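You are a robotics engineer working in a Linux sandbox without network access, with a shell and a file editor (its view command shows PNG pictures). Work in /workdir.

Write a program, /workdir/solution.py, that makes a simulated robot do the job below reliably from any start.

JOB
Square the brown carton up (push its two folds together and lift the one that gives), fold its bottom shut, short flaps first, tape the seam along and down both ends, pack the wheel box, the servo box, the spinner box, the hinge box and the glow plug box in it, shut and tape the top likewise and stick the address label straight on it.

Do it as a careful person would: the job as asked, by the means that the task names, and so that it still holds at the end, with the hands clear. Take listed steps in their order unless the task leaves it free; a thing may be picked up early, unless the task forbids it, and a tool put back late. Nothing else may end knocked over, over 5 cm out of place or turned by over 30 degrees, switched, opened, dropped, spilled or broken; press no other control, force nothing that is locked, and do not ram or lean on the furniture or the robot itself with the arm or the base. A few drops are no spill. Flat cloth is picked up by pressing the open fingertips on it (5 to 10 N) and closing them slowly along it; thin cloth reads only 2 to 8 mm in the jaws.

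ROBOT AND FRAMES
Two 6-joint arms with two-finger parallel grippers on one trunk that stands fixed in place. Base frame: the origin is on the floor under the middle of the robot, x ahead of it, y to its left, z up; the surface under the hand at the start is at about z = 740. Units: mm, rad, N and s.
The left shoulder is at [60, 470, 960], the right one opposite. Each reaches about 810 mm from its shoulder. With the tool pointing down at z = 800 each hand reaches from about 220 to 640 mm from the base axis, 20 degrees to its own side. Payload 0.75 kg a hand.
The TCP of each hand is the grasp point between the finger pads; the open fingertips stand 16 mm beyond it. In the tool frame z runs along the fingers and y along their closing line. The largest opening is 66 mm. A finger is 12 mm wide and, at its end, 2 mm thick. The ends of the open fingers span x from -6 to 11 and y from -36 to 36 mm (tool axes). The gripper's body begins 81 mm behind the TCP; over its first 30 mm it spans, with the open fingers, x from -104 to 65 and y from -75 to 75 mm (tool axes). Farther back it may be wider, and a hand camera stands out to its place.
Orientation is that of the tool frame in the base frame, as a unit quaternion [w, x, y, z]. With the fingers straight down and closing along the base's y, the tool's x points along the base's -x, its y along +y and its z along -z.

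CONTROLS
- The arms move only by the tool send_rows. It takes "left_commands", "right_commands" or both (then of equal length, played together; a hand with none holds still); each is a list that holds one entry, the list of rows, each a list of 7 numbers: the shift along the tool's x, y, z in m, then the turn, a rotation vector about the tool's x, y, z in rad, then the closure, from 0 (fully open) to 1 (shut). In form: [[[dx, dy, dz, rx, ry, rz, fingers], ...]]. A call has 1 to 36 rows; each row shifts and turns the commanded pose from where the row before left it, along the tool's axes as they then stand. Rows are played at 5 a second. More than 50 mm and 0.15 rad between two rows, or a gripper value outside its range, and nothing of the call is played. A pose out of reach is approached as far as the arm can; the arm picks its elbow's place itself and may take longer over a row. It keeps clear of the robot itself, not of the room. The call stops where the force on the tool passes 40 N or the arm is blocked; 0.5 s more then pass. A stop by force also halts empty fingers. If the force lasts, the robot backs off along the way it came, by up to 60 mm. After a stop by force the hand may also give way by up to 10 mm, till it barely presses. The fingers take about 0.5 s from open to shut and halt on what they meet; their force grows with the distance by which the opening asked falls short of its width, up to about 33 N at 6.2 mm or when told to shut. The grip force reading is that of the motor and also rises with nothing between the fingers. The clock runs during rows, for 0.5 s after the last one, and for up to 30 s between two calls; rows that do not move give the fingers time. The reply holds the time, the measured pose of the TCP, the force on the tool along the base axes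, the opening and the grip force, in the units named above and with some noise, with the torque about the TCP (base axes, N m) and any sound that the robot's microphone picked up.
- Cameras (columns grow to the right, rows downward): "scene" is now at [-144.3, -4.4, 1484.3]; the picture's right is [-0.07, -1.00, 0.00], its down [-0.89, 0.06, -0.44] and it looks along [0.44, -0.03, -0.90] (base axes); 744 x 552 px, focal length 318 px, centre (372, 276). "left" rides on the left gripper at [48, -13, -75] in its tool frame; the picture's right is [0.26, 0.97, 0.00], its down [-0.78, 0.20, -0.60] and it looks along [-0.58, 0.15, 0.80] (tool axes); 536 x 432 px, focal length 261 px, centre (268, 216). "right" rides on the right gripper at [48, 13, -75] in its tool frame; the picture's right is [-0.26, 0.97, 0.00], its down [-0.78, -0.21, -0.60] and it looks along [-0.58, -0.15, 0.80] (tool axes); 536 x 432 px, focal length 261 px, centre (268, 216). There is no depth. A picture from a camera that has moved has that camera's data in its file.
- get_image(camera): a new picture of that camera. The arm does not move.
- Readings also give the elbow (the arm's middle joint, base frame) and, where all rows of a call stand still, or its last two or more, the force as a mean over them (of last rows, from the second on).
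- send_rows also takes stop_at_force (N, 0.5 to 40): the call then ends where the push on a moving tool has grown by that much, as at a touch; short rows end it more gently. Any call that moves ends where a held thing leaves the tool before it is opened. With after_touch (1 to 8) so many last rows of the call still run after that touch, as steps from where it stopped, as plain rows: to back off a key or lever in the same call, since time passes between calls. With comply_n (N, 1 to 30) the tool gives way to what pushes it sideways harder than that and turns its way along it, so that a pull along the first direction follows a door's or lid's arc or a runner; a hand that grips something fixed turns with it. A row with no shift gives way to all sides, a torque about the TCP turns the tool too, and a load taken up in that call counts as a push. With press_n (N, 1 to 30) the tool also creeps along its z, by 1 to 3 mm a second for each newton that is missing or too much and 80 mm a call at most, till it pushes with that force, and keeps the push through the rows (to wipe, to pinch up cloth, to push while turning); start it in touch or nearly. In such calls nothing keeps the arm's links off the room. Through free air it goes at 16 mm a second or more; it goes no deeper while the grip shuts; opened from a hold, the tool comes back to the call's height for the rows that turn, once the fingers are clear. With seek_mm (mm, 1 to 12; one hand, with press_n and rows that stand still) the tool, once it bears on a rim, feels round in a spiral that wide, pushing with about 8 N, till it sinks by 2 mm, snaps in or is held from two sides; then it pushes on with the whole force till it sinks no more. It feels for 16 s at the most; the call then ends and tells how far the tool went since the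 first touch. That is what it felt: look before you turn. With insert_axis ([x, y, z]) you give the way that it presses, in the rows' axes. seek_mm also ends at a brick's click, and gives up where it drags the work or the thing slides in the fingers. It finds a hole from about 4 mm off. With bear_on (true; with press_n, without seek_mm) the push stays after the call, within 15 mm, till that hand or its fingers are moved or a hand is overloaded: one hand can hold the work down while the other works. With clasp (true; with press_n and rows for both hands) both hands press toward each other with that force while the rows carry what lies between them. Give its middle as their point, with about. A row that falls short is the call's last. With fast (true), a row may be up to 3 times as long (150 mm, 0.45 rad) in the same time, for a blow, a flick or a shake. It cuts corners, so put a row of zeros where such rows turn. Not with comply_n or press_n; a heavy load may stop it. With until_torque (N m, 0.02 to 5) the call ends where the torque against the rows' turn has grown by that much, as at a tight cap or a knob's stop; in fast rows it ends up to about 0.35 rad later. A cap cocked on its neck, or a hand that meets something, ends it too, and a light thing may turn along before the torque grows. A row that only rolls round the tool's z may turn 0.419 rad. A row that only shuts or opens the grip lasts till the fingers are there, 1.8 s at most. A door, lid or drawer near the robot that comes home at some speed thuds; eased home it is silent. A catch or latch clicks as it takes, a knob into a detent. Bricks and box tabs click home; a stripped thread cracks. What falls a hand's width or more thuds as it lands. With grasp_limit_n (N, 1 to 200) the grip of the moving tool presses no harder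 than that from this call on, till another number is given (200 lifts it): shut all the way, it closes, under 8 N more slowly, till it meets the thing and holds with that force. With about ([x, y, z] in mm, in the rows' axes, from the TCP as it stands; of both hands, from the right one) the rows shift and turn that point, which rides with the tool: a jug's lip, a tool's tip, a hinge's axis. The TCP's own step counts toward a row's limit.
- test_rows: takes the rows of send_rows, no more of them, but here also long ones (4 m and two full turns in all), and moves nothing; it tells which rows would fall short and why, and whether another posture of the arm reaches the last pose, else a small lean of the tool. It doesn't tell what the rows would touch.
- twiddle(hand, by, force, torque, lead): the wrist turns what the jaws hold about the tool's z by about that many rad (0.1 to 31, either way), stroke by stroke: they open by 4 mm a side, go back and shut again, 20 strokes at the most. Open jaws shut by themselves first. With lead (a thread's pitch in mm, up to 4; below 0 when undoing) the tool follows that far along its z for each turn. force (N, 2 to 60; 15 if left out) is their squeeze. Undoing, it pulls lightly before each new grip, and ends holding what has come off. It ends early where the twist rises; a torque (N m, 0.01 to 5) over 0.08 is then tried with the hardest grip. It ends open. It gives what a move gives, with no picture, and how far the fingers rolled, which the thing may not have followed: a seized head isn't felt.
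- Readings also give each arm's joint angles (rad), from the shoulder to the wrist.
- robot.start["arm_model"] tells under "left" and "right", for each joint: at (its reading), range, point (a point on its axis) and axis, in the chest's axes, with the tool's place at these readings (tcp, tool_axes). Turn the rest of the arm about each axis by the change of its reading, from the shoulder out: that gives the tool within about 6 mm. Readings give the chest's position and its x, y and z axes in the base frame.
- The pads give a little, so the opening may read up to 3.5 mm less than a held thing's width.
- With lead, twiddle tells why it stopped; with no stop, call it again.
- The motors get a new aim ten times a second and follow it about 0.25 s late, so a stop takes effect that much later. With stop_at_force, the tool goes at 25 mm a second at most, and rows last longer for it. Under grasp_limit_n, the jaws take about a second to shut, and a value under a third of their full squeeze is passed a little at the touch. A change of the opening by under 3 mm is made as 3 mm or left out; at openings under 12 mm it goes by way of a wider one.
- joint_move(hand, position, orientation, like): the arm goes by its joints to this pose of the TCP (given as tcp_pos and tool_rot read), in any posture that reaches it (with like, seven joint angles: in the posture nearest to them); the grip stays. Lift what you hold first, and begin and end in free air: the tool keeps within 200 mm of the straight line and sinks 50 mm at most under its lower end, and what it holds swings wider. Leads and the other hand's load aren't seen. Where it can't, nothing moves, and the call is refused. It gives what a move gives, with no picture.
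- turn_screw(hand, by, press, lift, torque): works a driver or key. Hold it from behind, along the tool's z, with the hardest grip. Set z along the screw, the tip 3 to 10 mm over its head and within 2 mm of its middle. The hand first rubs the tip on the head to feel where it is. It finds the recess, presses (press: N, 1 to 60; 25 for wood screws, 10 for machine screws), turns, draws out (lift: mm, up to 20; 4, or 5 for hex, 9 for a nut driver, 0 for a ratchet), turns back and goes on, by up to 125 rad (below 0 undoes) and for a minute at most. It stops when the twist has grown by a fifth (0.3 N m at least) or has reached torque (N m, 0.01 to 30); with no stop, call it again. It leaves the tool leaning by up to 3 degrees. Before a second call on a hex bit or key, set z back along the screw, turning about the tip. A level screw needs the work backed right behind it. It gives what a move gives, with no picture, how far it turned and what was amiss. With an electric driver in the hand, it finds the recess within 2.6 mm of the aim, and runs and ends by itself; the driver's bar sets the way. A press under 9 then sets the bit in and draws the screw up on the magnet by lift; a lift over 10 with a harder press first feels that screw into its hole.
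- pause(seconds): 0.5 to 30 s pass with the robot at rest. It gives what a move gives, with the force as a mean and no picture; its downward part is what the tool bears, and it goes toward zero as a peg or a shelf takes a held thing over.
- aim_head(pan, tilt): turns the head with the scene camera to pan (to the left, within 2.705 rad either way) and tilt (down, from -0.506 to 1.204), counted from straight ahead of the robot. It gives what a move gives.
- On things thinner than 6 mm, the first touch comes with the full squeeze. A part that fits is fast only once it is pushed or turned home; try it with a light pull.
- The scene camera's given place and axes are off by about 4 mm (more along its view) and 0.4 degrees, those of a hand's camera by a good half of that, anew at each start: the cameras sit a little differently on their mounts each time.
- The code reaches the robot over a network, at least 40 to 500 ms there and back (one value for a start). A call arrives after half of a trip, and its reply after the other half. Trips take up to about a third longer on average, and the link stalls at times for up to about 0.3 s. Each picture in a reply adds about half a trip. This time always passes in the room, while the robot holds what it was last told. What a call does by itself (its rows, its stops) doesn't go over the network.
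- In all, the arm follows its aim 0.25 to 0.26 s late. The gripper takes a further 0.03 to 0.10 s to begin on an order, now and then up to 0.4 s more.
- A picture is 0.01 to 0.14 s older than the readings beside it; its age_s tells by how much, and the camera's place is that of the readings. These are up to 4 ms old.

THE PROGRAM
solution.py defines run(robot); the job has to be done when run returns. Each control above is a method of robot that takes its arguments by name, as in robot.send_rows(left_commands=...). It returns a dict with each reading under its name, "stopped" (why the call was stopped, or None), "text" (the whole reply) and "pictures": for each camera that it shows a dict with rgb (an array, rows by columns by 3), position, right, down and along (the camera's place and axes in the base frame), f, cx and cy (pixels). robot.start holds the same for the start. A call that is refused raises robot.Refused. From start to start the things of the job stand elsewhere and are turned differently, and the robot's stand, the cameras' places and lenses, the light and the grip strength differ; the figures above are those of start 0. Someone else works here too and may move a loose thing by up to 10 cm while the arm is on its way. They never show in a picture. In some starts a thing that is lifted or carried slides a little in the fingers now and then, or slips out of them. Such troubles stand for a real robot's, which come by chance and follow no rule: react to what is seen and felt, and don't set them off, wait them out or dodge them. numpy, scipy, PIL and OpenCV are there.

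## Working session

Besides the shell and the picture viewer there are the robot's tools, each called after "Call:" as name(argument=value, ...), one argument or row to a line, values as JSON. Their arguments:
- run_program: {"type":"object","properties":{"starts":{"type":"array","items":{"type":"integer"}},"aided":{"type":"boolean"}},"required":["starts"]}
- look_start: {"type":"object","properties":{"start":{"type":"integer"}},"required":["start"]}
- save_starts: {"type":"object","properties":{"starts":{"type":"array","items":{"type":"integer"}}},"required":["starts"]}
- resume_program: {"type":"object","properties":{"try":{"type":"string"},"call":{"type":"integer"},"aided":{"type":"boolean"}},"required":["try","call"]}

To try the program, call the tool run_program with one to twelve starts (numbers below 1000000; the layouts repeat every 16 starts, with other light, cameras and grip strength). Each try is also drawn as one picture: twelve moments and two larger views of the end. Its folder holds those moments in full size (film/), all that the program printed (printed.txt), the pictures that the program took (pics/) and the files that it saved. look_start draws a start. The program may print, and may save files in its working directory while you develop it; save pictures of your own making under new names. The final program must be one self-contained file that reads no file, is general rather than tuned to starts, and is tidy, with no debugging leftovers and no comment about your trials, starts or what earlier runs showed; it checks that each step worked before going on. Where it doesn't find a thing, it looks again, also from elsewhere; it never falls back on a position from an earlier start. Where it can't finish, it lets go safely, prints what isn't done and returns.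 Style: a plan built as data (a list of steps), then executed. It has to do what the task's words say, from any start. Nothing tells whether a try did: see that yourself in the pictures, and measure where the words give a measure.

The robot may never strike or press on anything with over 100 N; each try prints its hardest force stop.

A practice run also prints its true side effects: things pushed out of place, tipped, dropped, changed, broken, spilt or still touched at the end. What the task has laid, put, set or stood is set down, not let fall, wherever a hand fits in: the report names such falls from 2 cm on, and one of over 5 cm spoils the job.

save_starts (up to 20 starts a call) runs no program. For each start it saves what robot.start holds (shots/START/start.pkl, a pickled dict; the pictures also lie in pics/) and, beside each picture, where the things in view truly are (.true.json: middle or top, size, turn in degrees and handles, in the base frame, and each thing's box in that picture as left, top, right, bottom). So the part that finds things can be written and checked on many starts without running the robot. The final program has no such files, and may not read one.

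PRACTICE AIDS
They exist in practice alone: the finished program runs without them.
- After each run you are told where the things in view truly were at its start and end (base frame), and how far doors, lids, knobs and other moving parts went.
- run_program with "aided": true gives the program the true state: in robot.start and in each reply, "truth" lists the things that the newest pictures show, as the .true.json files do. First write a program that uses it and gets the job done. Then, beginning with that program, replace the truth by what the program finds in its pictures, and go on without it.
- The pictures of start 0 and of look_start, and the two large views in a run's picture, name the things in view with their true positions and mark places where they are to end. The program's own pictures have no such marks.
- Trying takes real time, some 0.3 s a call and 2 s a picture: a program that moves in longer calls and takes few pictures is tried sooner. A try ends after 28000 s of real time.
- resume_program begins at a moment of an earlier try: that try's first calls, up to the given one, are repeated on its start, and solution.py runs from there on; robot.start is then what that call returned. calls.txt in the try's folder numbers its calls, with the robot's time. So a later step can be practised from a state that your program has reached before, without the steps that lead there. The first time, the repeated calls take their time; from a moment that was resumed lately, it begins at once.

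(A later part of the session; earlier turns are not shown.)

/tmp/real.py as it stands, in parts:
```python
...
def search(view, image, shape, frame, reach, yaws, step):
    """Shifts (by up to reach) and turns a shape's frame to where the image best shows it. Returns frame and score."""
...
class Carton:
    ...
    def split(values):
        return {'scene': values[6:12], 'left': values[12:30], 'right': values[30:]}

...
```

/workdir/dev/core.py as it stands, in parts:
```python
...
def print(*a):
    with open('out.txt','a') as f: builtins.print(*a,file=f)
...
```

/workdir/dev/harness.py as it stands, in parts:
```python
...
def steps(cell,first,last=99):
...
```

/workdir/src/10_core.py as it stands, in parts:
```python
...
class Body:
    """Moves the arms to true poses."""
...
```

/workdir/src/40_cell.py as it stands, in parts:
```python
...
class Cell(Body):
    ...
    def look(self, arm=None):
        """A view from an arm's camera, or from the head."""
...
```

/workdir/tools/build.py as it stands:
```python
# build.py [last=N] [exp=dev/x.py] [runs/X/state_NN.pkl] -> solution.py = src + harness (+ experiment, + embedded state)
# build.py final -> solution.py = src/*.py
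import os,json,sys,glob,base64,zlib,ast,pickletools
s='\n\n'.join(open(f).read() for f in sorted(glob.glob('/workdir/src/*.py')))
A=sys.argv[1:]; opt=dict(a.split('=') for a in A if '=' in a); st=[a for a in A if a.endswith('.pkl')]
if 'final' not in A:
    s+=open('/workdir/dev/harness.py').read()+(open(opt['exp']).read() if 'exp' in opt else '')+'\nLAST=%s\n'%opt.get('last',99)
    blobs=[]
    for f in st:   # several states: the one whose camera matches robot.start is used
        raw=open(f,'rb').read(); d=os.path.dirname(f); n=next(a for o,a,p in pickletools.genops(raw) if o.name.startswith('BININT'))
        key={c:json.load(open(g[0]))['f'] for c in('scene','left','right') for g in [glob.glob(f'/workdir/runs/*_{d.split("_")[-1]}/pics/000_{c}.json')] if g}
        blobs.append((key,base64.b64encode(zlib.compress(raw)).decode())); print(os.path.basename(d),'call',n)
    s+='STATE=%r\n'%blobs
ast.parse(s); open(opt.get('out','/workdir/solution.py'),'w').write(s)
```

View /workdir/runs/096_start85/film.png

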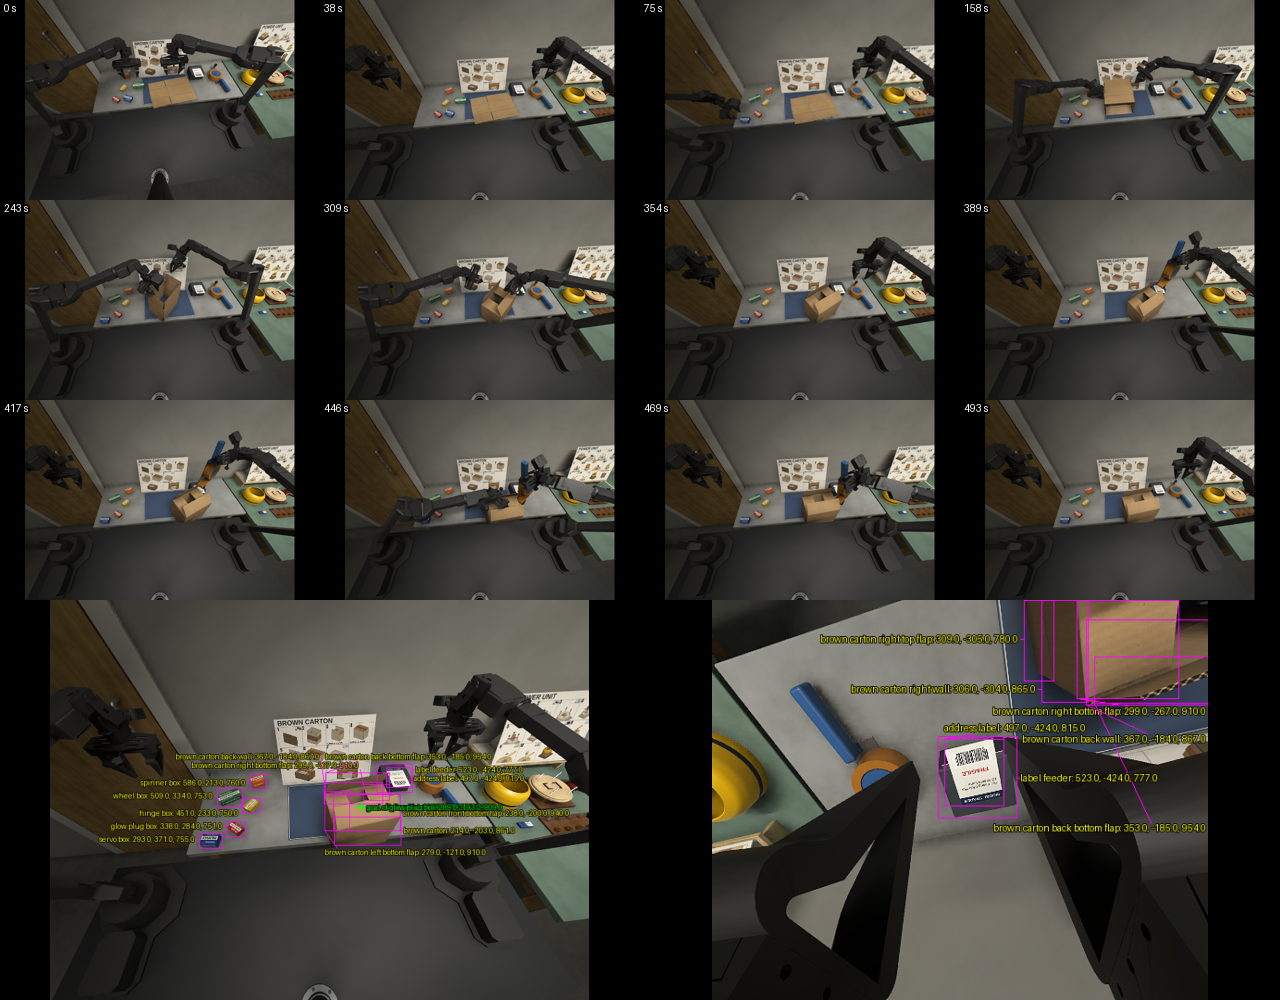

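```bash
cd /workdir && M=1 L=1 W=190 tools/brief 96 85 4 7 | sed 's/ w0.0 g[0-9]*//g' | head -60; echo; M=1 L=1 W=190 tools/brief 96 92 5 7 | sed 's/ w0.0 g[0-9]*//g' | head -24
```

```text
== 4 stand it bottom up (call 94, 220s, cpu 21)
 way lift_by_the_flap r {tilt: 15, lag: 10, swerve: 10, facing: -1} cost 7.3 slack 0.63 q5 0.35 q3 0.90 {}
 m 95 226s r[283 -139 906] e[1.7 -1 3.1] 1.2 F[0 1 1] w43.5 g0
 look v032s 96 bbf=0 bw=100 fbf=0 lbf=0 ltf=0 lw=80 rbf=0 rw=80 ton[436.0, -116.0, 742.0] -91.0 0 ide[391.0, -116.0, 818.0] -91.0 None
 m 97 227s r[330 -131 894] e[1.2 -0.3 2.3] 0.9 F[-2 -4 3] w43.5 g0
 m 98 229s r[330 -131 894] e[3.2 4 7.9] 1.1 F[-4 -4 10] w3.8 g27
 m 99 234s r[410 -48 976] e[3.1 -1 4] 1.0 F[2 3 5] w2.6 g27
 m 100 236s r[410 -48 976] e[2.2 -0.8 0.2] 0.7 F[1 0 2] w35.5 g0
 m 101 237s r[411 -59 1020] e[2.8 -2.3 0.5] 0.9 F[0 -1 -3] w35.5 g0
 look v033s 102 bbf=1 btf=0 bw=97 fbf=0 lbf=0 ltf=0 rbf=0 rw=82 ton[321.0, -144.0, 866.0] -41.0 90 ide[371.0, -86.0, 911.0] -41.0 None
 carton bottom up [384 -94] az 140 corner 81 [-2 2 3 -1] sup 0.82
== 5 fold the short bottom flaps (call 102, 237s, cpu 22)
 way short_fold l {side: 1, lean: 22, deepest: 172} cost 2.2 slack 0.43 q5 0.93 q3 0.92 {other arm: 7}
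 way short_fold r {side: -1, lean: 22, deepest: 172} cost 5.0 slack 0.74 q5 0.75 q3 1.17 {other arm: 7}
 m 103 243s l[288 -29 1041] e[0.1 0.8 -2.9] 0.4 F[1 -2 3] w30.1 g0 r[480 -159 1041] e[2.8 -3 -0.1] 0.6 F[10 4 3] w30.6 g0
 look v034s 104 bbf=1 bw=97 fbf=0 lbf=0 lw=82 rbf=0 rw=82 ton[321.0, -144.0, 866.0] -41.0 90 ide[371.0, -86.0, 911.0] -41.0 None
 m 105 248s l[295 -57 879] e[13.1 -0 4.9] 2.5 F[15 -16 10] w10.9 g0 r[473 -131 879] e[-11.4 15.2 5.6] 2.2 F[-7 7 10] w11.4 g0
 m 107 257s l[330 -78 1009] e[0.4 -0.3 -10.1] 0.8 F[-2 3 -5] w13.6 g0 r[437 -110 1009] e[3.1 -2.8 0.4] 0.6 F[0 0 -3] w13.8 g0
 look v035s 108 bbf=-1 bw=92 fbf=-1 lbf=98 ltf=0 lw=87 rbf=99 rw=87 ton[334.0, -152.0, 866.0] -38.0 90 ide[381.0, -91.0, 911.0] -38.0 None
 carton bottom up [388 -95] az 142 corner 85 [-2 92 1 99] sup 0.87
== 6 fold the long bottom flaps (call 108, 257s, cpu 23)
 way long_fold l {facing: 1, tilt: 3, lean: -10} cost 2.7 slack 0.59 q5 0.61 q3 1.07 {other arm: 11}
 way long_fold r {facing: -1, tilt: 3, lean: 0} cost 2.8 slack 0.90 q5 0.37 q3 1.98 {other arm: 11}
 m 109 264s l[457 6 1028] e[-0.3 0.4 -3.1] 0.5 F[-7 7 -3] r[310 -196 1025] e[1.6 -2.9 2] 0.7 F[5 4 1]
 look v036s 110 bbf=-1 bw=92 fbf=-1 ftf=0 lbf=98 lw=87 rbf=99 rw=87 ton[334.0, -152.0, 866.0] -38.0 90 ide[381.0, -91.0, 911.0] -38.0 None
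 m 111 268s l[395 -68 921] e[1.6 0.1 4.1] 0.4 F[1 0 8] r[371 -116 927] e[1.1 -0 3.2] 0.9 F[1 0 6]
 m 113 286s l[433 -24 1031] e[0.9 0.4 -3.4] 0.3 F[-1 0 -5] r[338 -160 1031] e[2.2 -1.6 1.1] 0.9 F[1 1 -5]
 look v037s 114 bbf=9 bw=92 fbf=31 ftf=1 lbf=93 lw=87 rbf=93 rw=87 ton[294.0, -198.0, 866.0] -39.0 90 ide[342.0, -138.0, 911.0] -39.0 None
 carton bottom up [349 -141] az 141 corner 85 [33 92 52 94] sup 0.68
 CHECK FAILED fold the long bottom flaps
 way long_fold l {facing: 1, tilt: 3, lean: 0} cost 1.0 slack 0.57 q5 0.39 q3 1.17 {}
 way long_fold r {facing: -1, tilt: 3, lean: 0} cost 2.8 slack 0.83 q5 0.32 q3 2.15 {}
 m 115 288s l[385 -81 1030] e[0.9 2.2 -4] 0.7 F[6 -9 1] r[306 -195 1030] e[0.8 -2.7 2.3] 0.6 F[6 4 1]
 look v038s 116 bbf=9 btf=0 bw=92 fbf=31 lbf=93 lw=87 rbf=93 rw=87 ton[294.0, -198.0, 866.0] -39.0 90 ide[342.0, -138.0, 911.0] -39.0 None
 m 117 292s l[354 -114 919] e[3.4 0.7 5.3] 1.0 F[2 0 10] r[332 -162 927] e[0.7 -0.5 3.4] 0.9 F[1 0 4]
 m 119 309s l[393 -71 1030] e[-0.8 0.1 -4.9] 0.4 F[0 1 -4] r[297 -206 1031] e[1.5 -3.1 1.7] 1.0 F[1 1 -4]
 look v039s 120 bbf=9 btf=0 bw=92 fbf=32 lbf=91 lw=87 rbf=92 rw=87 ton[256.0, -245.0, 866.0] -43.0 90 ide[308.0, -189.0, 911.0] -43.0 None
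 carton bottom up [313 -191] az 137 corner 84 [34 92 53 90] sup 0.62
 CHECK FAILED fold the long bottom flaps
 way long_fold l {facing: 1, tilt: 3, lean: 0} cost 0.8 slack 0.45 q5 0.49 q3 0.93 {}
 way long_fold r {facing: -1, tilt: 3, lean: -10} cost 3.2 slack 0.67 q5 0.37 q3 2.31 {}
 m 121 311s l[353 -134 1030] e[-0.9 -0.4 -6.3] 0.5 F[-5 11 -3] r[268 -243 1030] e[2.5 -1.3 2.3] 0.6 F[4 4 1]
 look v040s 122 bbf=9 btf=0 bw=92 fbf=32 lbf=91 lw=87 rbf=92 rw=87 ton[256.0, -245.0, 866.0] -43.0 90 ide[308.0, -189.0, 911.0] -43.0 None
 m 123 315s l[320 -164 919] e[19.1 2.8 24.7] 3.3 F[8 -2 14] r[297 -213 926] e[4.5 -0 7.9] 1.5 F[2 -1 7]
 m 125 332s l[362 -124 1030] e[0.1 -1.2 -4.8] 0.4 F[0 1 -4] r[258 -253 1031] e[2.2 -1.5 2.9] 1.1 F[0 1 -4]
 look v041s 126 bbf=18 bw=88 fbf=41 ftf=1 lbf=91 lw=91 rbf=92 rw=91 ton[240.0, -273.0, 866.0] -61.0 90 ide[307.0, -236.0, 911.0] -61.0 None
 m 127 337s l[330 420 1080] e[1.1 -0.9 3.2] 0.8 F[6 -1 3] r[330 -420 1080] e[3.2 -2.8 -0.2] 0.7 F[-5 0 -4]
 look v042s 128 bbf=18 bw=88 fbf=41 ftf=1 lbf=91 rbf=92 rtf=0 rw=91 ton[240.0, -273.0, 866.0] -61.0 90 ide[307.0, -236.0, 911.0] -61.0 None
 m 129 341s r[246 -263 956] e[1.1 -1.2 3] 1.0 F[1 0 4] w65.8 g0
 look v043r 130 
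 m 131 346s r[320 -281 960] e[-0.5 -0.9 2] 0.5 F[0 -1 4] w65.9 g1
 look v044r 132 
 m 133 350s r[218 -190 958] e[1.8 -0.7 5.2] 0.8 F[-1 0 4] w65.9 g0
 look v045r 134 
 carton bottom up [314 -222] az 120 corner 87 [53 90 52 90] sup 0.67
== 7 take the tape gun for the bottom (call 134, 350s, cpu 32)
 look v046s 135 bbf=17 bw=92 fbf=47 ftf=0 lbf=91 ltf=0 lw=87 rbf=92 ton[242.0, -255.0, 866.0] -61.0 89 ide[309.0, -217.0, 912.0] -61.0 None
 m 136 354s r[330 -420 1080] e[0.7 -2 0.5] 0.6 F[1 1 -3] w65.9 g0
 look v047s 137 bbf=17 bw=92 fbf=45 ftf=0 lbf=91 lw=87 rbf=92 ton[244.0, -255.0, 866.0] -61.0 90 ide[312.0, -219.0, 911.0] -61.0 None
 way work_with_the_gun r {tilt: 30, roll: 0, swivel: 10} cost 13.8 slack 0.39 q5 0.36 q3 1.17 {}

== 5 fold the short bottom flaps (call 84, 158s, cpu 16)
 way short_fold l {side: 1, lean: 22, deepest: 172} cost 2.4 slack 0.30 q5 1.05 q3 0.64 {other arm: 7}
 way short_fold r {side: -1, lean: 22, deepest: 172} cost 5.0 slack 0.61 q5 0.80 q3 0.82 {other arm: 7}
 m 85 163s l[340 -24 1041] e[-0.1 0.1 -3.9] 0.2 F[-8 9 -4] w29.9 g0 r[531 -152 1041] e[1 -0.6 -5.4] 0.4 F[2 1 3] w30.4 g0
 look v029s 86 bbf=1 bw=95 fbf=0 lbf=0 lw=84 rbf=0 rtf=0 rw=84 ton[381.0, -144.0, 866.0] -40.0 90 ide[430.0, -86.0, 911.0] -40.0 None
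 m 87 169s l[346 -52 879] e[14.1 0.3 4.7] 2.3 F[18 -18 11] w11.3 g0 r[524 -125 879] e[-10.9 16.2 4.6] 1.9 F[-4 9 12] w12.4 g0
 m 89 179s l[381 -73 1009] e[0.4 0.7 -6] 0.5 F[-9 12 -4] w13.8 g0 r[489 -104 1009] e[1.8 -0.7 -4.2] 0.6 F[0 1 -4] w14.5 g0
 look v030s 90 bbf=0 bw=92 fbf=0 lbf=96 lw=87 rbf=96 rtf=0 rw=87 ton[389.0, -149.0, 866.0] -35.0 90 ide[433.0, -86.0, 911.0] -35.0 None
 carton bottom up [434 -85] az 145 corner 84 [-2 91 3 93] sup 0.83
== 6 fold the long bottom flaps (call 90, 179s, cpu 17)
 way long_fold l {facing: 1, tilt: 3, lean: 0} cost 2.1 slack 0.59 q5 0.39 q3 1.17 {}
 way long_fold r {facing: 1, tilt: 3, lean: 0} cost 2.4 slack 0.33 q5 0.38 q3 1.85 {}
 m 91 185s l[495 18 1028] e[-0.9 0.1 -4.3] 0.7 F[9 -7 2] r[359 -193 1023] e[0.2 -0.4 1.1] 0.3 F[6 4 1]
 look v031s 92 bbf=0 bw=92 fbf=0 ftf=0 lbf=96 lw=87 rbf=96 rw=87 ton[389.0, -149.0, 866.0] -35.0 90 ide[433.0, -86.0, 911.0] -35.0 None
 m 93 190s l[438 -58 919] e[0.7 1.5 0] 0.3 F[1 0 6] r[416 -111 924] e[0.2 -0.1 0.7] 0.2 F[0 -2 4]
 m 95 208s l[474 -12 1030] e[-0.8 0.9 -4.9] 0.7 F[-1 0 -4] r[385 -156 1028] e[0.6 -0.3 0.2] 0.5 F[0 0 -4]
 look v032s 96 bbf=2 bw=92 fbf=28 ftf=1 lbf=95 lw=87 rbf=95 rw=87 ton[351.0, -199.0, 866.0] -35.0 90 ide[395.0, -136.0, 911.0] -35.0 None
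 m 97 214s l[330 420 1080] e[-0.2 0.4 0.9] 0.5 F[5 -2 2] r[330 -420 1080] e[1.6 -0.1 1.3] 0.8 F[2 1 -3]
 look v033s 98 bbf=2 fbf=28 ftf=1 lbf=95 rbf=95 rtf=0 rw=87 ton[351.0, -199.0, 866.0] -35.0 90 ide[395.0, -136.0, 911.0] -35.0 None
 m 99 217s r[365 -157 957] e[0.8 -0.3 0] 0.2 F[-6 -6 -2] w65.8 g0
 look v034r 100 
 m 101 223s r[436 -175 961] e[0.1 1.4 5.2] 1.4 F[1 2 7] w66.0 g1
 look v035r 102 
 TROUBLE the carton is not to be seen
```

```bash
cd /workdir && cat > dev/x18.py <<'E'
# split two-handed multi-key moves into single keys, with a look after each
_mv=Body.move
def _m(self,routes,speed=150,widths=None,dwell=0):
    n=max(len(r) if isinstance(r,list) else 1 for r in routes.values())
    if len(routes)<2 or n<2 or widths: return _mv(self,routes,speed,widths,dwell)
    for i,s in enumerate(np.broadcast_to(speed,n)):
        _mv(self,{a:r[i] for a,r in routes.items()},s); t=self.trail; self.look(); self.trail=t
Body.move=_m
TRIES=1
def experiment(cell,number): steps(cell,number,number+1)
E
python3 tools/build.py exp=dev/x18.py runs/096_start92/state_06.pkl runs/096_start85/state_03.pkl
```

```text
096_start92 call 90
096_start85 call 58
```

Call:
resume_program(
  try="096_start92",
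  call=90,
  aided=true,
)

```text
start 92: the program ran to its end; ended at 223 s after 26 calls; force stops 0; side effects: none; picture: runs/097_start92/film.png
truly, at the start (base frame, mm): brown carton middle [473.0, 3.0, 742.0], turned -93.0 degrees; wheel box middle [507.0, 196.0, 753.0], turned -72.0 degrees; brown carton inside top [428.0, 6.0, 818.0], turned -93.0 degrees; servo box middle [511.0, 380.0, 755.0], turned 103.0 degrees; spinner box middle [401.0, 241.0, 760.0], turned -102.0 degrees; hinge box middle [705.0, 275.0, 750.0], turned -126.0 degrees; glow plug box middle [503.0, 286.0, 751.0], turned -10.0 degrees; address label middle [671.0, -351.0, 815.0], turned -91.0 degrees; brown carton back bottom flap middle [375.0, -141.0, 751.0], turned to 0.0 degrees (shut 90.0, open 0.0); brown carton back wall middle [463.0, -147.0, 751.0], turned to 178.0 degrees (shut 90.0, open 0.0); brown carton left bottom flap middle [390.0, 43.0, 748.0], turned to 0.0 degrees (shut 90.0, open 0.0); brown carton front bottom flap middle [384.0, 8.0, 742.0], turned to 0.0 degrees (shut 90.0, open 0.0); brown carton left wall middle [475.0, 38.0, 748.0], turned to 2.0 degrees (shut 90.0, open 0.0); brown carton back top flap middle [552.0, -152.0, 751.0], turned to 0.0 degrees (shut 90.0, open 0.0); brown carton left top flap middle [559.0, 33.0, 748.0], turned to 0.0 degrees (shut 90.0, open 0.0); brown carton front top flap middle [561.0, -2.0, 742.0], turned to 0.0 degrees (shut 90.0, open 0.0)
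truly, at the end (base frame, mm): brown carton middle [355.0, -201.0, 866.0], turned -34.0 degrees; wheel box middle [410.0, 360.0, 753.0], turned -59.0 degrees; brown carton inside top [398.0, -138.0, 911.0], turned -34.0 degrees; servo box middle [511.0, 380.0, 755.0], turned 103.0 degrees; spinner box middle [451.0, 464.0, 760.0], turned -68.0 degrees; hinge box middle [705.0, 275.0, 750.0], turned -126.0 degrees; glow plug box middle [503.0, 286.0, 751.0], turned -10.0 degrees; address label middle [671.0, -351.0, 815.0], turned -91.0 degrees; brown carton front bottom flap middle [364.0, -187.0, 951.0], turned to 26.7 degrees (shut 90.0, open 0.0); brown carton right bottom flap middle [462.0, -180.0, 911.0], turned to 94.1 degrees (shut 90.0, open 0.0); brown carton right wall middle [493.0, -203.0, 866.0], turned to 87.4 degrees (shut 90.0, open 0.0); brown carton left bottom flap middle [339.0, -99.0, 911.0], turned to 93.5 degrees (shut 90.0, open 0.0); brown carton front top flap middle [355.0, -201.0, 778.0], turned to 1.3 degrees (shut 90.0, open 0.0); brown carton back bottom flap middle [446.0, -79.0, 955.0], turned to 1.7 degrees (shut 90.0, open 0.0); brown carton right top flap middle [493.0, -203.0, 782.0], turned to -0.0 degrees (shut 90.0, open 0.0); brown carton left wall middle [308.0, -77.0, 866.0], turned to 87.4 degrees (shut 90.0, open 0.0)
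truly, parts that move: brown carton back bottom flap turns from 90 (shut) to 0 (open) degrees: 0 at the start, -6.4 to 15.3 on the way, 1.7 at the end; brown carton back wall turns from 90 (shut) to 0 (open) degrees: 178 at the start, 45 to 178 on the way, 92.6 at the end; brown carton left bottom flap turns from 90 (shut) to 0 (open) degrees: 0 at the start, 0 to 156.4 on the way, 93.5 at the end; brown carton front bottom flap turns from 90 (shut) to 0 (open) degrees: 0 at the start, 0 to 45.1 on the way, 26.7 at the end; brown carton left wall turns from 90 (shut) to 0 (open) degrees: 2 at the start, 2 to 135 on the way, 87.4 at the end; brown carton back top flap turns from 90 (shut) to 0 (open) degrees: 0 at the start, -1.1 to 4.8 on the way, -0.2 at the end; brown carton left top flap turns from 90 (shut) to 0 (open) degrees: 0 at the start, 0 to 0 on the way, 0 at the end; brown carton front top flap turns from 90 (shut) to 0 (open) degrees: 0 at the start, -3.4 to 3.8 on the way, 1.3 at the end
```

```bash
cd /workdir && M=1 L=1 W=190 tools/brief 97 92 | sed 's/ w0.0 g[0-9]*//g' | head -34; cat tools/mont.py
```

```text
== 6 fold the long bottom flaps (call 90, 0s, cpu 0)
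 way long_fold l {facing: 1, tilt: 3, lean: 0} cost 2.1 slack 0.59 q5 0.39 q3 1.17 {}
 way long_fold r {facing: 1, tilt: 3, lean: 0} cost 2.4 slack 0.33 q5 0.38 q3 1.85 {}
 m 91 185s l[495 18 1028] e[-0.2 -0.3 -3.7] 0.7 F[8 -7 2] r[359 -193 1023] e[0.6 0.1 0.8] 0.4 F[6 4 0]
 look v031s 92 bbf=0 btf=1 bw=92 fbf=0 ftf=0 lbf=96 lw=87 rbf=96 ton[389.0, -149.0, 866.0] -35.0 90 ide[433.0, -86.0, 911.0] -35.0 None
 m 93 187s l[490 11 990] e[-1.1 0.4 -4.6] 0.8 F[2 -1 2] r[366 -183 985] e[0 0 1.3] 0.3 F[1 1 4]
 look v032s 94 bbf=0 btf=1 bw=92 fbf=0 ftf=0 lbf=96 lw=87 rbf=96 ton[389.0, -149.0, 866.0] -35.0 90 ide[433.0, -86.0, 911.0] -35.0 None
 m 95 188s l[479 -5 987] e[-0.5 1.3 -5.5] 0.5 F[-7 6 -1] r[377 -167 984] e[1.5 -0.6 1.8] 0.5 F[-4 -5 -2]
 look v033s 96 bbf=0 btf=1 bw=92 fbf=0 ftf=0 lbf=96 lw=87 rbf=96 ton[389.0, -149.0, 866.0] -35.0 90 ide[433.0, -86.0, 911.0] -35.0 None
 m 97 190s l[470 -17 983] e[7.5 7.9 -5.2] 0.8 F[-4 10 0] r[386 -154 981] e[0.6 -2.1 0.8] 0.3 F[-7 -7 -1]
 look v034s 98 bbf=7 btf=1 bw=92 fbf=11 ftf=0 lbf=96 lw=87 rbf=96 ton[392.0, -148.0, 867.0] -34.0 90 ide[435.0, -84.0, 911.0] -34.0 None
 m 99 191s l[463 -27 976] e[13.5 13.6 -3] 1.5 F[-1 13 2] r[394 -142 975] e[0.5 -3.2 2.1] 0.2 F[-7 -9 2]
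 look v035s 100 bbf=13 btf=1 bw=92 fbf=24 ftf=0 lbf=96 lw=87 rbf=96 ton[393.0, -148.0, 866.0] -34.0 90 ide[436.0, -84.0, 911.0] -34.0 None
 m 101 192s l[457 -35 967] e[18.3 16.2 -1.8] 1.8 F[2 12 4] r[401 -132 966] e[0.5 -3.4 0.2] 0.4 F[-8 -10 0]
 look v036s 102 bbf=15 btf=0 bw=92 fbf=45 ftf=3 lbf=96 lw=87 rbf=96 ton[389.0, -152.0, 866.0] -34.0 90 ide[433.0, -89.0, 911.0] -34.0 None
 m 103 194s l[453 -42 956] e[1.8 3.2 -5.1] 0.7 F[2 -1 3] r[412 -117 962] e[0.3 -0.6 1.1] 0.1 F[-4 -5 1]
 look v037s 104 bbf=3 btf=0 bw=92 fbf=29 ftf=2 lbf=93 lw=87 rbf=94 ton[364.0, -184.0, 866.0] -35.0 90 ide[408.0, -121.0, 911.0] -35.0 None
 m 105 196s l[439 -56 941] e[-0.4 2.3 -5.8] 0.9 F[1 2 3] r[415 -113 946] e[0.1 -0.1 0] 0.2 F[0 0 2]
 look v038s 106 bbf=2 btf=-1 bw=92 fbf=29 ftf=1 lbf=93 lw=87 rbf=94 ton[353.0, -200.0, 866.0] -35.0 90 ide[397.0, -137.0, 911.0] -35.0 None
 m 107 198s l[438 -58 919] e[1.3 1.5 0.4] 0.2 F[2 0 6] r[416 -111 924] e[0.3 0.2 1.4] 0.4 F[0 -1 4]
 look v039s 108 bbf=2 btf=-1 bw=92 fbf=36 lbf=93 lw=87 rbf=94 rtf=0 ton[352.0, -202.0, 866.0] -35.0 90 ide[395.0, -139.0, 911.0] -35.0 None
 m 110 216s l[463 -27 979] e[-1.1 1.6 -6.6] 0.9 F[-1 1 -4] r[396 -140 977] e[0.6 -0.9 -1.5] 0.4 F[4 6 -1]
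 look v040s 111 bbf=1 btf=0 bw=92 fbf=26 lbf=93 lw=87 rbf=94 rw=87 ton[355.0, -201.0, 866.0] -34.0 90 ide[398.0, -138.0, 911.0] -34.0 None
 m 112 217s l[474 -12 1030] e[0.2 1.1 -5.4] 0.6 F[-1 0 -5] r[385 -156 1028] e[1.7 -0.7 -0.4] 0.4 F[1 1 -4]
 look v041s 113 bbf=1 bw=92 fbf=26 ftf=1 lbf=93 lw=87 rbf=94 rw=87 ton[355.0, -201.0, 866.0] -34.0 90 ide[398.0, -138.0, 911.0] -34.0 None
 look v042s 114 bbf=1 bw=92 fbf=26 ftf=1 lbf=93 lw=87 rbf=94 rw=87 ton[355.0, -201.0, 866.0] -34.0 90 ide[398.0, -138.0, 911.0] -34.0 None
 m 115 223s l[330 420 1080] e[-1.6 0.6 1] 0.5 F[6 -2 3] r[330 -420 1080] e[0.8 0 2.2] 0.8 F[1 0 -4]
 look v043s 116 bbf=1 fbf=26 ftf=1 lbf=93 lw=87 rbf=94 rtf=0 rw=87 ton[355.0, -201.0, 866.0] -34.0 90 ide[398.0, -138.0, 911.0] -34.0 None
 carton bottom up [400 -138] az 146 corner 86 [27 92 51 93] sup 0.64
 CHECK FAILED fold the long bottom flaps
GAVE UP fold the long bottom flaps it has not worked
import sys,cv2,numpy as np
# usage: mont.py out cols scale files...   (file:r rotates by 180, file:x0,y0,x1,y1 crops)
out,cols,sc=sys.argv[1],int(sys.argv[2]),float(sys.argv[3])
ims=[]
for f in sys.argv[4:]:
    parts=f.split(':'); im=cv2.imread(parts[0])
    for p in parts[1:]:
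        if p=='r': im=im[::-1,::-1]
        elif p=='g': im=(255*(im/255.)**0.6).astype(np.uint8)
        else:
            x0,y0,x1,y1=map(int,p.split(',')); im=im[y0:y1,x0:x1]
    im=cv2.resize(np.ascontiguousarray(im),None,fx=sc,fy=sc,interpolation=cv2.INTER_CUBIC if sc>1 else cv2.INTER_AREA)
    cv2.putText(im,parts[0].split('/')[-1][:-4],(3,14),cv2.FONT_HERSHEY_SIMPLEX,0.5,(0,255,255),1)
    ims.append(im)
H=max(i.shape[0] for i in ims);W=max(i.shape[1] for i in ims)
rows=(len(ims)+cols-1)//cols
M=np.zeros((rows*H,cols*W,3),np.uint8)
for k,i in enumerate(ims): M[k//cols*H:k//cols*H+i.shape[0],k%cols*W:k%cols*W+i.shape[1]]=i
cv2.imwrite(out,M)
```

```bash
cd /workdir/runs/097_start92 && python3 ../../tools/mont.py /tmp/m.png 2 3 v033s.png:290,170,490,330:g v035s.png:290,170,490,330:g v036s.png:290,170,490,330:g v037s.png:290,170,490,330:g
```

```text
(no output)
```

View /tmp/m.png

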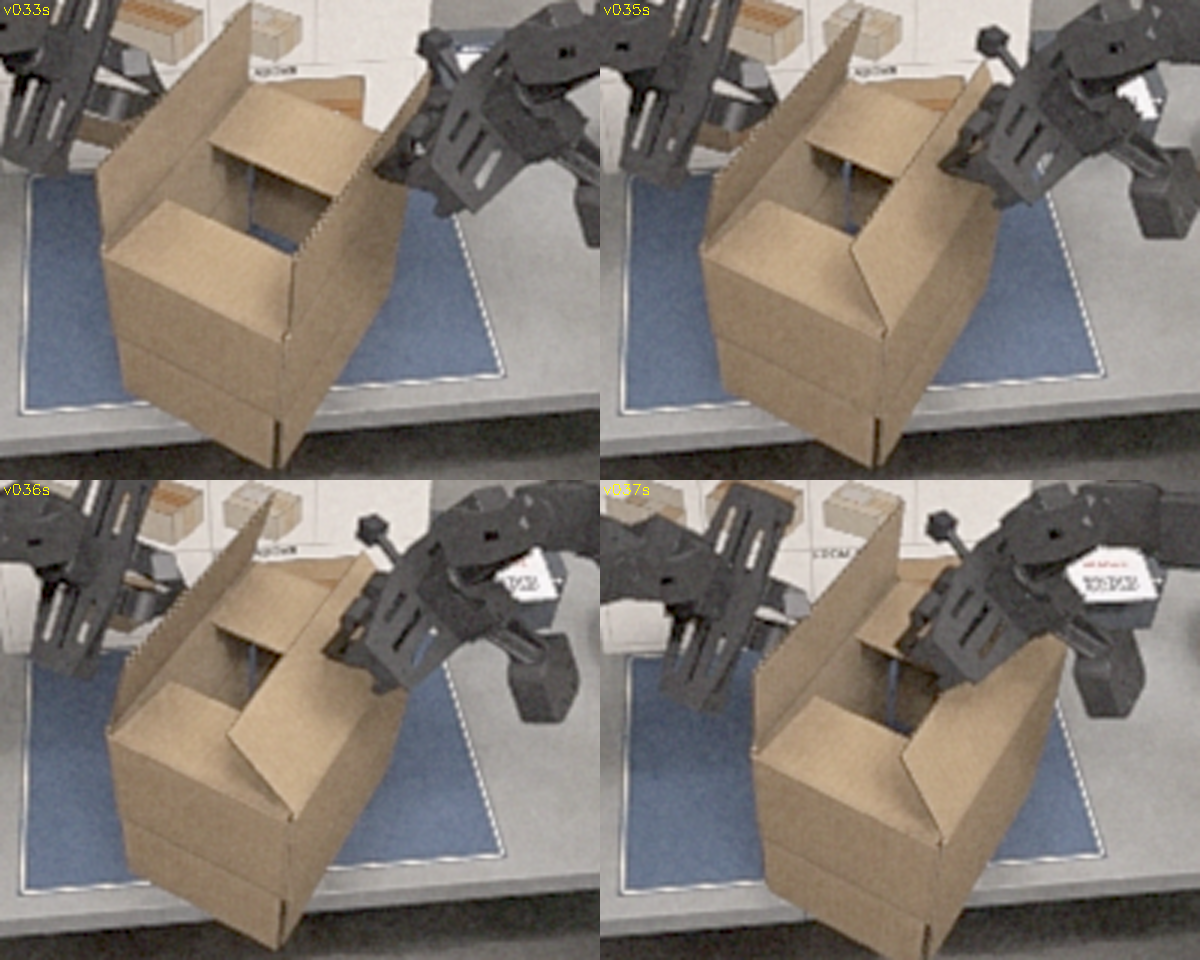

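```bash
cd /workdir && M=1 L=0 W=200 tools/brief 96 80 21 22 | head -30; M=1 W=200 tools/brief 96 84 7 8 | head -30; M=1 W=200 tools/brief 96 95 21 22 | head -16
```

```text
== 21 take the tape gun for the top (call 259, 560s, cpu 37)
 look v070s 260 bbf=90 btf=52 bw=92 fbf=90 ftf=53 ltf=90 lw=87 rbf=89 rtf=93 rw=87 ton[387.0, -29.0, 792.0] -40.0 90
 way work_with_the_gun r {tilt: 37, roll: 0, swivel: 10} cost 21.8 slack 0.21 q5 0.30 q3 0.97 {own stand: -1}
 m 261 564s r[303 -708 889] e[0.9 -0.4 0.9] 0.4 F[0 0 3] w49.5 g0
 look v071r 262 
 m 263 565s r[343 -684 824] e[-0 -1.6 2.1] 0.6 F[0 -1 3] w49.5 g0
 m 264 566s r[343 -684 824] e[1.8 0.2 -0.6] 0.3 F[1 -1 2] w49.5 g0
 m 265 567s r[343 -684 824] e[-0.8 1.3 -2.2] 0.5 F[4 -4 -4] w49.5 g0
 m 266 569s r[348 -683 764] e[-2.1 0.9 -2.2] 0.3 F[-4 4 3] w49.5 g0
 m 267 570s r[348 -683 764] e[-1.6 0.5 -2.3] 0.3 F[-4 2 5] w21.8 g21
 m 269 580s r[492 -210 1152] e[-0.1 1.7 -14.6] 1.8 F[-7 -2 -8] w21.8 g21
 look v072s 270 btf=52 bw=92 ftf=53 ltf=90 lw=87 rbf=89 rtf=93
 gun (array([-3.9, -1.4, -40.4]), array([-0 , 12.9, -0]))
 CHECK FAILED take the tape gun for the top
 m 271 582s r[496 -208 1151] e[-0.2 2.7 -14.1] 1.8 F[-8 -4 -10] w21.8 g21
 m 273 592s r[347 -678 760] e[-2.6 -0.1 -1.4] 0.5 F[0 -1 5] w21.8 g21
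 m 274 594s r[347 -678 760] e[-2.6 -0.1 -1.6] 0.7 F[0 -1 3] w39.8 g0
 m 275 595s r[342 -679 820] e[-1.9 -0.3 -2.7] 0.7 F[3 -5 -5] w39.8 g0
 look v073s 276 btf=52 bw=92 ftf=53 ltf=90 lw=87 rbf=89 rtf=93
 way work_with_the_gun r {tilt: 37, roll: 0, swivel: 10} cost 21.6 slack 0.21 q5 0.30 q3 0.97 {own stand: -2}
 m 277 597s r[302 -703 889] e[0.3 3.2 -1.8] 0.9 F[2 -3 -4] w49.7 g0
 look v074r 278 
 m 279 598s r[343 -680 824] e[-2 1.3 -1.2] 0.5 F[1 -2 3] w49.7 g0
 m 280 599s r[343 -680 824] e[0.1 1.2 -2] 0.4 F[1 -2 -4] w49.7 g0
 m 281 600s r[343 -680 824] e[0 0.8 -1.8] 0.6 F[0 1 -4] w49.7 g0
 m 282 601s r[348 -679 764] e[0.2 0.2 -1.8] 0.6 F[-4 4 4] w49.7 g0
 m 283 603s r[348 -679 764] e[0.7 -0.2 -1.8] 0.5 F[-4 3 5] w22.0 g21
 m 285 613s r[492 -210 1152] e[-1.4 2.6 -10.3] 1.4 F[-8 -3 -8] w21.8 g21
 look v075s 286 btf=52 bw=92 ftf=53 ltf=90 lw=87 rbf=89 rtf=93
 gun (array([-5.1, -0.6, -45.6]), array([0 , 14.1, 0]))
== 7 take the tape gun for the bottom (call 115, 258s, cpu 30)
 way work_with_the_gun r {tilt: 30, roll: 5, swivel: 10} cost 13.5 slack 0.28 q5 0.36 q3 0.93 {}
 m 117 265s r[469 -631 893] e[0.6 0.3 0.2] 0.4 F[-6 4 1] w50.5 g0
 m 119 267s r[514 -615 828] e[-0.1 -0 -0.5] 0.2 F[-5 3 2] w50.5 g0
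 m 120 269s r[518 -610 768] e[-0.2 -0.4 -0.8] 0.3 F[-5 2 2] w50.5 g0
 m 121 270s r[518 -610 768] e[0.6 -0.5 -0.5] 0.4 F[-6 3 4] w22.6 g22
 TEXT 122 [stopped in row 6 (right hand): the held thing left the tool; the commanded pose is now the measured one]
 TROUBLE a move was cut short: stopped in row 6 (right hand): the held thing left the tool; the commanded pose is now the measured one
 m 122 273s r[529 -202 1151] e[-11.8 -423.3 -311.5] 142.2 F[4 -2 0] w0.0 g15
 m 125 276s l[415 -29 1036] e[0 -0.3 -0.3] 0.1 F[2 -4 2] w20.1 g0 r[517 -624 839] e[0.2 -0.8 0.2] 0.1 F[-2 2 -1] w20.1 g0
 m 126 278s l[398 4 1140] e[-0.2 -0.5 -3.6] 0.3 F[-6 8 -6] w20.1 g0
 m 127 282s r[509 -629 1140] e[1 -1.8 -1.4] 0.4 F[-12 5 -9] w20.1 g0
 CHECK FAILED take the tape gun for the bottom
 way work_with_the_gun r {tilt: 30, roll: 0, swivel: 10} cost 13.2 slack 0.30 q5 0.32 q3 0.97 {}
 m 129 285s r[464 -635 890] e[0.9 -0.2 1.6] 0.6 F[6 -3 -2] w50.0 g0
 m 132 287s r[507 -615 825] e[-1.4 0.9 0.3] 0.2 F[-5 2 3] w50.0 g0
 m 133 288s r[507 -615 825] e[2 0.5 -0.2] 0.3 F[-6 2 2] w50.0 g0
 m 134 289s r[507 -615 825] e[2 0.8 0] 0.4 F[5 -1 -3] w50.0 g0
 m 135 291s r[512 -614 765] e[2.9 0.2 -0.6] 0.5 F[-5 1 3] w50.0 g0
 m 136 292s r[512 -614 765] e[3.9 0.5 -0.5] 0.6 F[-6 2 3] w21.9 g20
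 m 138 303s r[529 -202 1151] e[1.2 1.3 -7.4] 1.1 F[-8 -2 -6] w21.8 g21
 gun (array([0.8, -6.1, -29.4]), array([-0 , 8.9, 0]))
== 8 tape the bottom (call 139, 303s, cpu 31)
 way hold_on_both_flaps l {tilt: 50, facing: 1} cost 2.0 slack 0.68 q5 0.56 q3 1.48 {}
 m 140 307s l[333 -136 1185] e[-0.3 -0.7 -3.3] 0.3 F[0 0 1] w66.0 g0
 m 142 310s l[319 -56 994] e[0.1 -0.9 -1.5] 0.2 F[1 0 2] w66.0 g0
 m 144 312s l[319 -56 994] e[-2.2 2.4 -5.3] 1.0 F[3 -10 0] w66.0 g0
 m 145 313s l[319 -56 994] e[-0.2 1 -3.5] 0.4 F[-1 0 -3] w66.0 g0
 m 146 316s l[319 -56 908] e[3 -3.5 20.5] 2.2 F[1 -2 14] w66.0 g0
 shut [(array([86., 89]), np.float64(0.87)), (array([58., 90]), np.float64(0.81)), (array([87., 60]), np.float64(0.77))]
== 21 take the tape gun for the top (call 278, 720s, cpu 35)
 m 280 726s l[330 420 1080] e[-1.9 -0.8 -1.1] 0.2 F[6 -2 2] w0.0 g20 r[330 -420 1080] e[0.5 0.2 2.6] 0.6 F[0 0 -4] w0.0 g21
 way work_with_the_gun r {tilt: 37, roll: 9, swivel: 30} cost 23.0 slack 0.32 q5 0.22 q3 1.04 {own stand: 10}
 m 282 732s r[411 -465 894] e[-0.4 0.5 2.2] 0.3 F[1 1 2] w49.6 g0
 m 284 735s r[452 -454 829] e[-0.3 -0.8 1] 0.6 F[-6 0 2] w49.6 g0
 m 285 736s r[452 -454 829] e[2.3 0.6 0.5] 0.5 F[-3 0 2] w49.6 g0
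 m 286 738s r[452 -454 829] e[0.1 0 -1.1] 0.5 F[5 -2 -4] w49.6 g0
 m 287 740s r[456 -444 769] e[2.7 0.8 1.2] 0.6 F[-4 0 3] w49.6 g0
 m 288 742s r[456 -444 769] e[3.7 0.6 1.5] 0.8 F[-4 0 5] w23.5 g26
 TEXT 289 [stopped in row 18 (right hand): the held thing left the tool; the commanded pose is now the measured one]
 TROUBLE a move was cut short: stopped in row 18 (right hand): the held thing left the tool; the commanded pose is now the measured one
 m 289 747s r[530 -204 1152] e[-49 -303.1 -164.5] 166.3 F[-4 0 -1] w0.0 g21
 m 292 751s l[326 420 1078] e[0.1 0.4 0.2] 0.2 F[2 0 0] w20.1 g0 r[482 -506 988] e[0.1 -0.1 0.1] 0.2 F[-5 -1 -2] w20.1 g0
 m 293 753s l[326 420 1140] e[1.1 -0.5 0] 0.3 F[-5 0 -6] w20.1 g0
 m 294 754s r[495 -494 1045] e[0.4 0.6 -1.6] 0.2 F[-10 0 -5] w20.1 g0
 CHECK FAILED take the tape gun for the top
```

```bash
cd /workdir && cat > tools/guns <<'E'
#!/usr/bin/env python3
import sys,glob,re
for run in sys.argv[1:]:
  for d in sorted(glob.glob(f'/workdir/runs/{int(run):03d}_start*')):
    try: t=open(d+'/out.txt').read()
    except Exception: continue
    for part in t.split('way work_with_the_gun')[1:]:
        o=part.split('\n')[0]; part=part.split('\n==')[0]
        g=[l for l in part.split('\n') if re.search(r' r\[.* w(19|2\d)\.\d g[1-4]\d',l)]
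        if not g: continue
        tw=re.search(r'gun \(array\(\[(.*?)\]\), array\(\[(.*?)\]',part)
        print(d[-11:],re.sub(r"[a-z':{}]",'',o.split('} ')[0])[2:],'c'+o.split('cost ')[1][:4],re.search(r'r\[.*?\] e\[.*?\]',g[0]).group(0),re.search(r'w\S+ g\d+$',g[0]).group(0),'SLIP '+re.search(r'row \d+',part).group(0) if 'left the tool' in part else '',tw and ('z%5.1f twist %5.1f'%(float(tw.group(1).split(',')[2]),float(tw.group(2).split(',')[1]))))
E
chmod +x tools/guns; tools/guns $(seq 80 96) | sed 's/  */ /g' | sort -t' ' -k3,3 -k2,2 | awk '{print}' | cut -c1-120
```

```text
088_start49 30, 0, 10 c12.3 r[ 410 -592 765] e[ 1.5 -1.2 0.1] w22.0 g23 z-17.6 twist 4.9
088_start52 30, 0, 10 c12.6 r[ 517 -611 765] e[ 2.2 -0.8 -0.7] w21.8 g33 z 4.1 twist -1.6
088_start53 30, 0, 10 c13.1 r[ 393 -634 765] e[0.5 0.6 2.4] w21.7 g30 z -2.1 twist -1.5
096_start84 30, 0, 10 c13.2 r[ 512 -614 765] e[ 3.9 0.5 -0.5] w21.9 g20 z-29.4 twist 8.9
096_start85 30, 0, 10 c13.8 r[ 392 -634 765] e[ 2.6 -0.4 -1.6] w21.9 g27 z -1.8 twist -0.8
088_start48 37, 0, 10 c15.2 r[ 365 -687 764] e[ 2. -1.5 1.2] w21.7 g24 z -2.7 twist -1.5
088_start49 37, 0, 10 c13.8 r[ 421 -569 764] e[ 3.2 -1.3 -0.8] w22.0 g23 SLIP row 10 None
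088_start49 37, 0, 10 c15.3 r[ 422 -566 764] e[ 3.8 -1.8 -1.8] w22.0 g22 z-20.0 twist 6.6
088_start53 37, 0, 10 c15.2 r[ 393 -639 764] e[ 2.9 -2.7 -1.5] w21.8 g30 z 0.0 twist -1.1
093_start65 37, 0, 10 c13.7 r[ 418 -570 764] e[ 2.1 -0.5 -1. ] w21.8 g31 z-26.9 twist 7.0
093_start65 37, 0, 10 c15.6 r[ 424 -577 764] e[ 2.3 0.1 -0.9] w21.8 g30 z-27.0 twist 7.1
093_start68 37, 0, 10 c15.9 r[ 517 -617 764] e[ 1.6 0.9 -2.7] w21.6 g27 z 4.0 twist -0.8
093_start73 37, 0, 10 c15.4 r[ 426 -542 764] e[ 2.2 -0.3 -2. ] w21.9 g33 z-10.6 twist 1.5
096_start80 37, 0, 10 c21.3 r[ 349 -679 764] e[ 0.1 0.1 -1.3] w21.8 g21 z-46.4 twist 14.2
096_start80 37, 0, 10 c21.6 r[ 348 -679 764] e[ 0.7 -0.2 -1.8] w22.0 g21 z-45.6 twist 14.1
096_start80 37, 0, 10 c21.8 r[ 348 -683 764] e[-1.6 0.5 -2.3] w21.8 g21 z-40.4 twist 12.9
096_start89 37, 0, 10 c15.5 r[ 436 -541 764] e[ 2.3 -1.9 1.4] w21.7 g33 z -0.2 twist -1.8
088_start48 30, 5, 10 c13.8 r[ 350 -681 768] e[-0.1 0.3 -0.8] w22.8 g23 z-34.7 twist 8.3
088_start57 30, 5, 10 c13.8 r[ 426 -535 768] e[ 1.1 -0.6 -2.5] w22.6 g33 z-11.6 twist 2.7
093_start68 30, 5, 10 c13.4 r[ 517 -617 768] e[ 5.2 1.3 -1.1] w22.4 g27 z-11.7 twist 2.2
093_start73 30, 5, 10 c13.9 r[ 426 -532 768] e[2.2 0.5 2.1] w22.2 g33 z -7.7 twist -1.4
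096_start80 30, 5, 10 c16.4 r[ 348 -682 768] e[ 0.3 1.2 -1.4] w22.7 g22 z-40.2 twist 11.3
096_start84 30, 5, 10 c13.5 r[ 518 -610 768] e[ 0.6 -0.5 -0.5] w22.6 g22 SLIP row 6 None
096_start89 30, 5, 10 c13.9 r[ 429 -529 768] e[ 1.8 -0.3 -2.2] w22.4 g33 z -3.1 twist -0.5
093_start66 37, 5, 10 c16.4 r[ 413 -556 766] e[ 2.9 -0.8 0.4] w22.2 g33 z -5.1 twist -0.5
093_start71 37, 5, 30 c19.3 r[ 398 -499 766] e[-0. 3.6 -2.8] w22.3 g33 z-15.5 twist 3.2
093_start72 37, 5, 10 c18.2 r[ 462 -530 766] e[4.6 0.7 3.1] w22.0 g33 z -6.6 twist -1.1
093_start75 37, 5, 10 c18.0 r[ 408 -551 766] e[ 2.2 -1.2 0.8] w22.6 g24 z-28.1 twist 6.6
093_start75 37, 5, 30 c15.7 r[ 399 -545 766] e[ 0.5 -0.7 -2.6] w22.7 g24 z-20.4 twist 5.4
093_start77 37, 5, 10 c17.8 r[ 405 -547 766] e[ 2.1 -3. -0.6] w22.2 g26 z-33.2 twist 8.2
093_start77 37, 5, 30 c15.8 r[ 399 -542 766] e[ 1.3 -1.6 -3.7] w22.5 g27 z-13.4 twist -0.4
096_start87 37, 5, 30 c19.4 r[ 404 -502 766] e[ 1.4 5.7 -2. ] w22.2 g32 z 1.9 twist -1.8
096_start88 37, 5, 10 c18.4 r[ 461 -535 766] e[ 0.8 -0.9 0.6] w22.2 g33 z -1.7 twist -1.9
088_start54 30, 9, 10 c15.2 r[ 494 -658 770] e[ 4.1 -0.5 0.2] w23.4 g29 z-25.8 twist 6.2
088_start60 30, 9, 30 c19.0 r[ 501 -534 770] e[3.1 0.3 1. ] w22.4 g33 z-17.3 twist 2.0
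088_start62 30, 9, 30 c16.6 r[ 543 -508 770] e[ 5.5 -0. 2.4] w23.5 g23 z-43.7 twist 9.9
088_start62 30, 9, 30 c19.0 r[ 513 -499 770] e[ 2.5 -0.1 2. ] w23.5 g24 z-28.3 twist 5.3
088_start62 30, 9, 30 c19.1 r[ 509 -490 770] e[ 2.4 -0.8 -1.7] w23.5 g24 z-28.1 twist 6.6
088_start63 30, 9, 30 c21.5 r[ 452 -443 770] e[ 2.4 -0.3 1.2] w22.6 g34 z -9.2 twist -0.5
093_start66 30, 9, 10 c15.2 r[ 408 -544 770] e[ 1.6 -2. -0.5] w23.3 g33 z -7.9 twist 0.4
093_start72 30, 9, 10 c15.1 r[ 453 -527 770] e[ 0.4 -1.8 0.4] w22.3 g33 z -3.8 twist -1.1
093_start74 30, 9, 10 c14.2 r[ 516 -580 770] e[ 2.5 -1.4 0.9] w23.2 g33 z-13.6 twist 1.8
093_start76 30, 9, 30 c19.3 r[ 503 -534 770] e[ 2. -0. 0.1] w22.2 g33 z -0.3 twist -2.8
093_start78 30, 9, 30 c19.1 r[ 511 -492 770] e[2.4 0.6 0.5] w23.7 g23 z-43.7 twist 11.5
096_start88 30, 9, 10 c15.6 r[ 455 -527 770] e[ 2.2 -1.6 -1.5] w22.5 g33 z -7.7 twist 0.0
088_start51 37, 9, 30 c17.8 r[ 448 -495 769] e[0.3 0.1 0.6] w22.0 g28 z-19.0 twist 2.9
088_start51 37, 9, 30 c18.7 r[ 450 -501 769] e[ 0.8 -1.3 -3.1] w23.3 g28 z-23.0 twist 4.9
088_start63 37, 9, 30 c22.2 r[ 457 -451 769] e[3.1 1. 0.1] w23.0 g33 z -6.1 twist -1.2
093_start71 37, 9, 30 c16.9 r[ 397 -498 769] e[ 4.4 -0.4 1.6] w21.8 g33 z -4.5 twist -2.0
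093_start74 37, 9, 10 c18.5 r[ 515 -587 769] e[ 1. -1. -1.6] w23.5 g33 z -9.3 twist 1.2
093_start76 37, 9, 10 c20.5 r[ 506 -542 769] e[ 5.6 -0.7 1.4] w21.8 g33 z -7.5 twist -0.9
096_start83 37, 9, 30 c18.2 r[ 448 -499 769] e[ 1.3 -0.3 -1.3] w22.8 g33 z -7.7 twist 0.2
096_start83 37, 9, 30 c19.9 r[ 451 -503 769] e[ 3.4 1. -0.4] w22.5 g32 z-19.7 twist 3.3
096_start86 37, 9, 10 c15.6 r[ 488 -659 769] e[ 3.1 -0.9 0.5] w22.9 g32 z -7.1 twist 1.6
096_start86 37, 9, 10 c17.8 r[ 487 -671 769] e[ 3.1 -1.9 0.1] w23.2 g32 z -3.5 twist 0.4
096_start87 37, 9, 30 c16.8 r[ 398 -499 769] e[ 1.8 -0.3 -1.7] w23.0 g32 z-12.7 twist 2.1
096_start95 37, 9, 30 c21.6 r[ 451 -441 769] e[3.5 0.1 0.5] w23.5 g26 z-29.3 twist 6.4
096_start95 37, 9, 30 c23.0 r[ 456 -444 769] e[3.7 0.6 1.5] w23.5 g26 SLIP row 18 None
```

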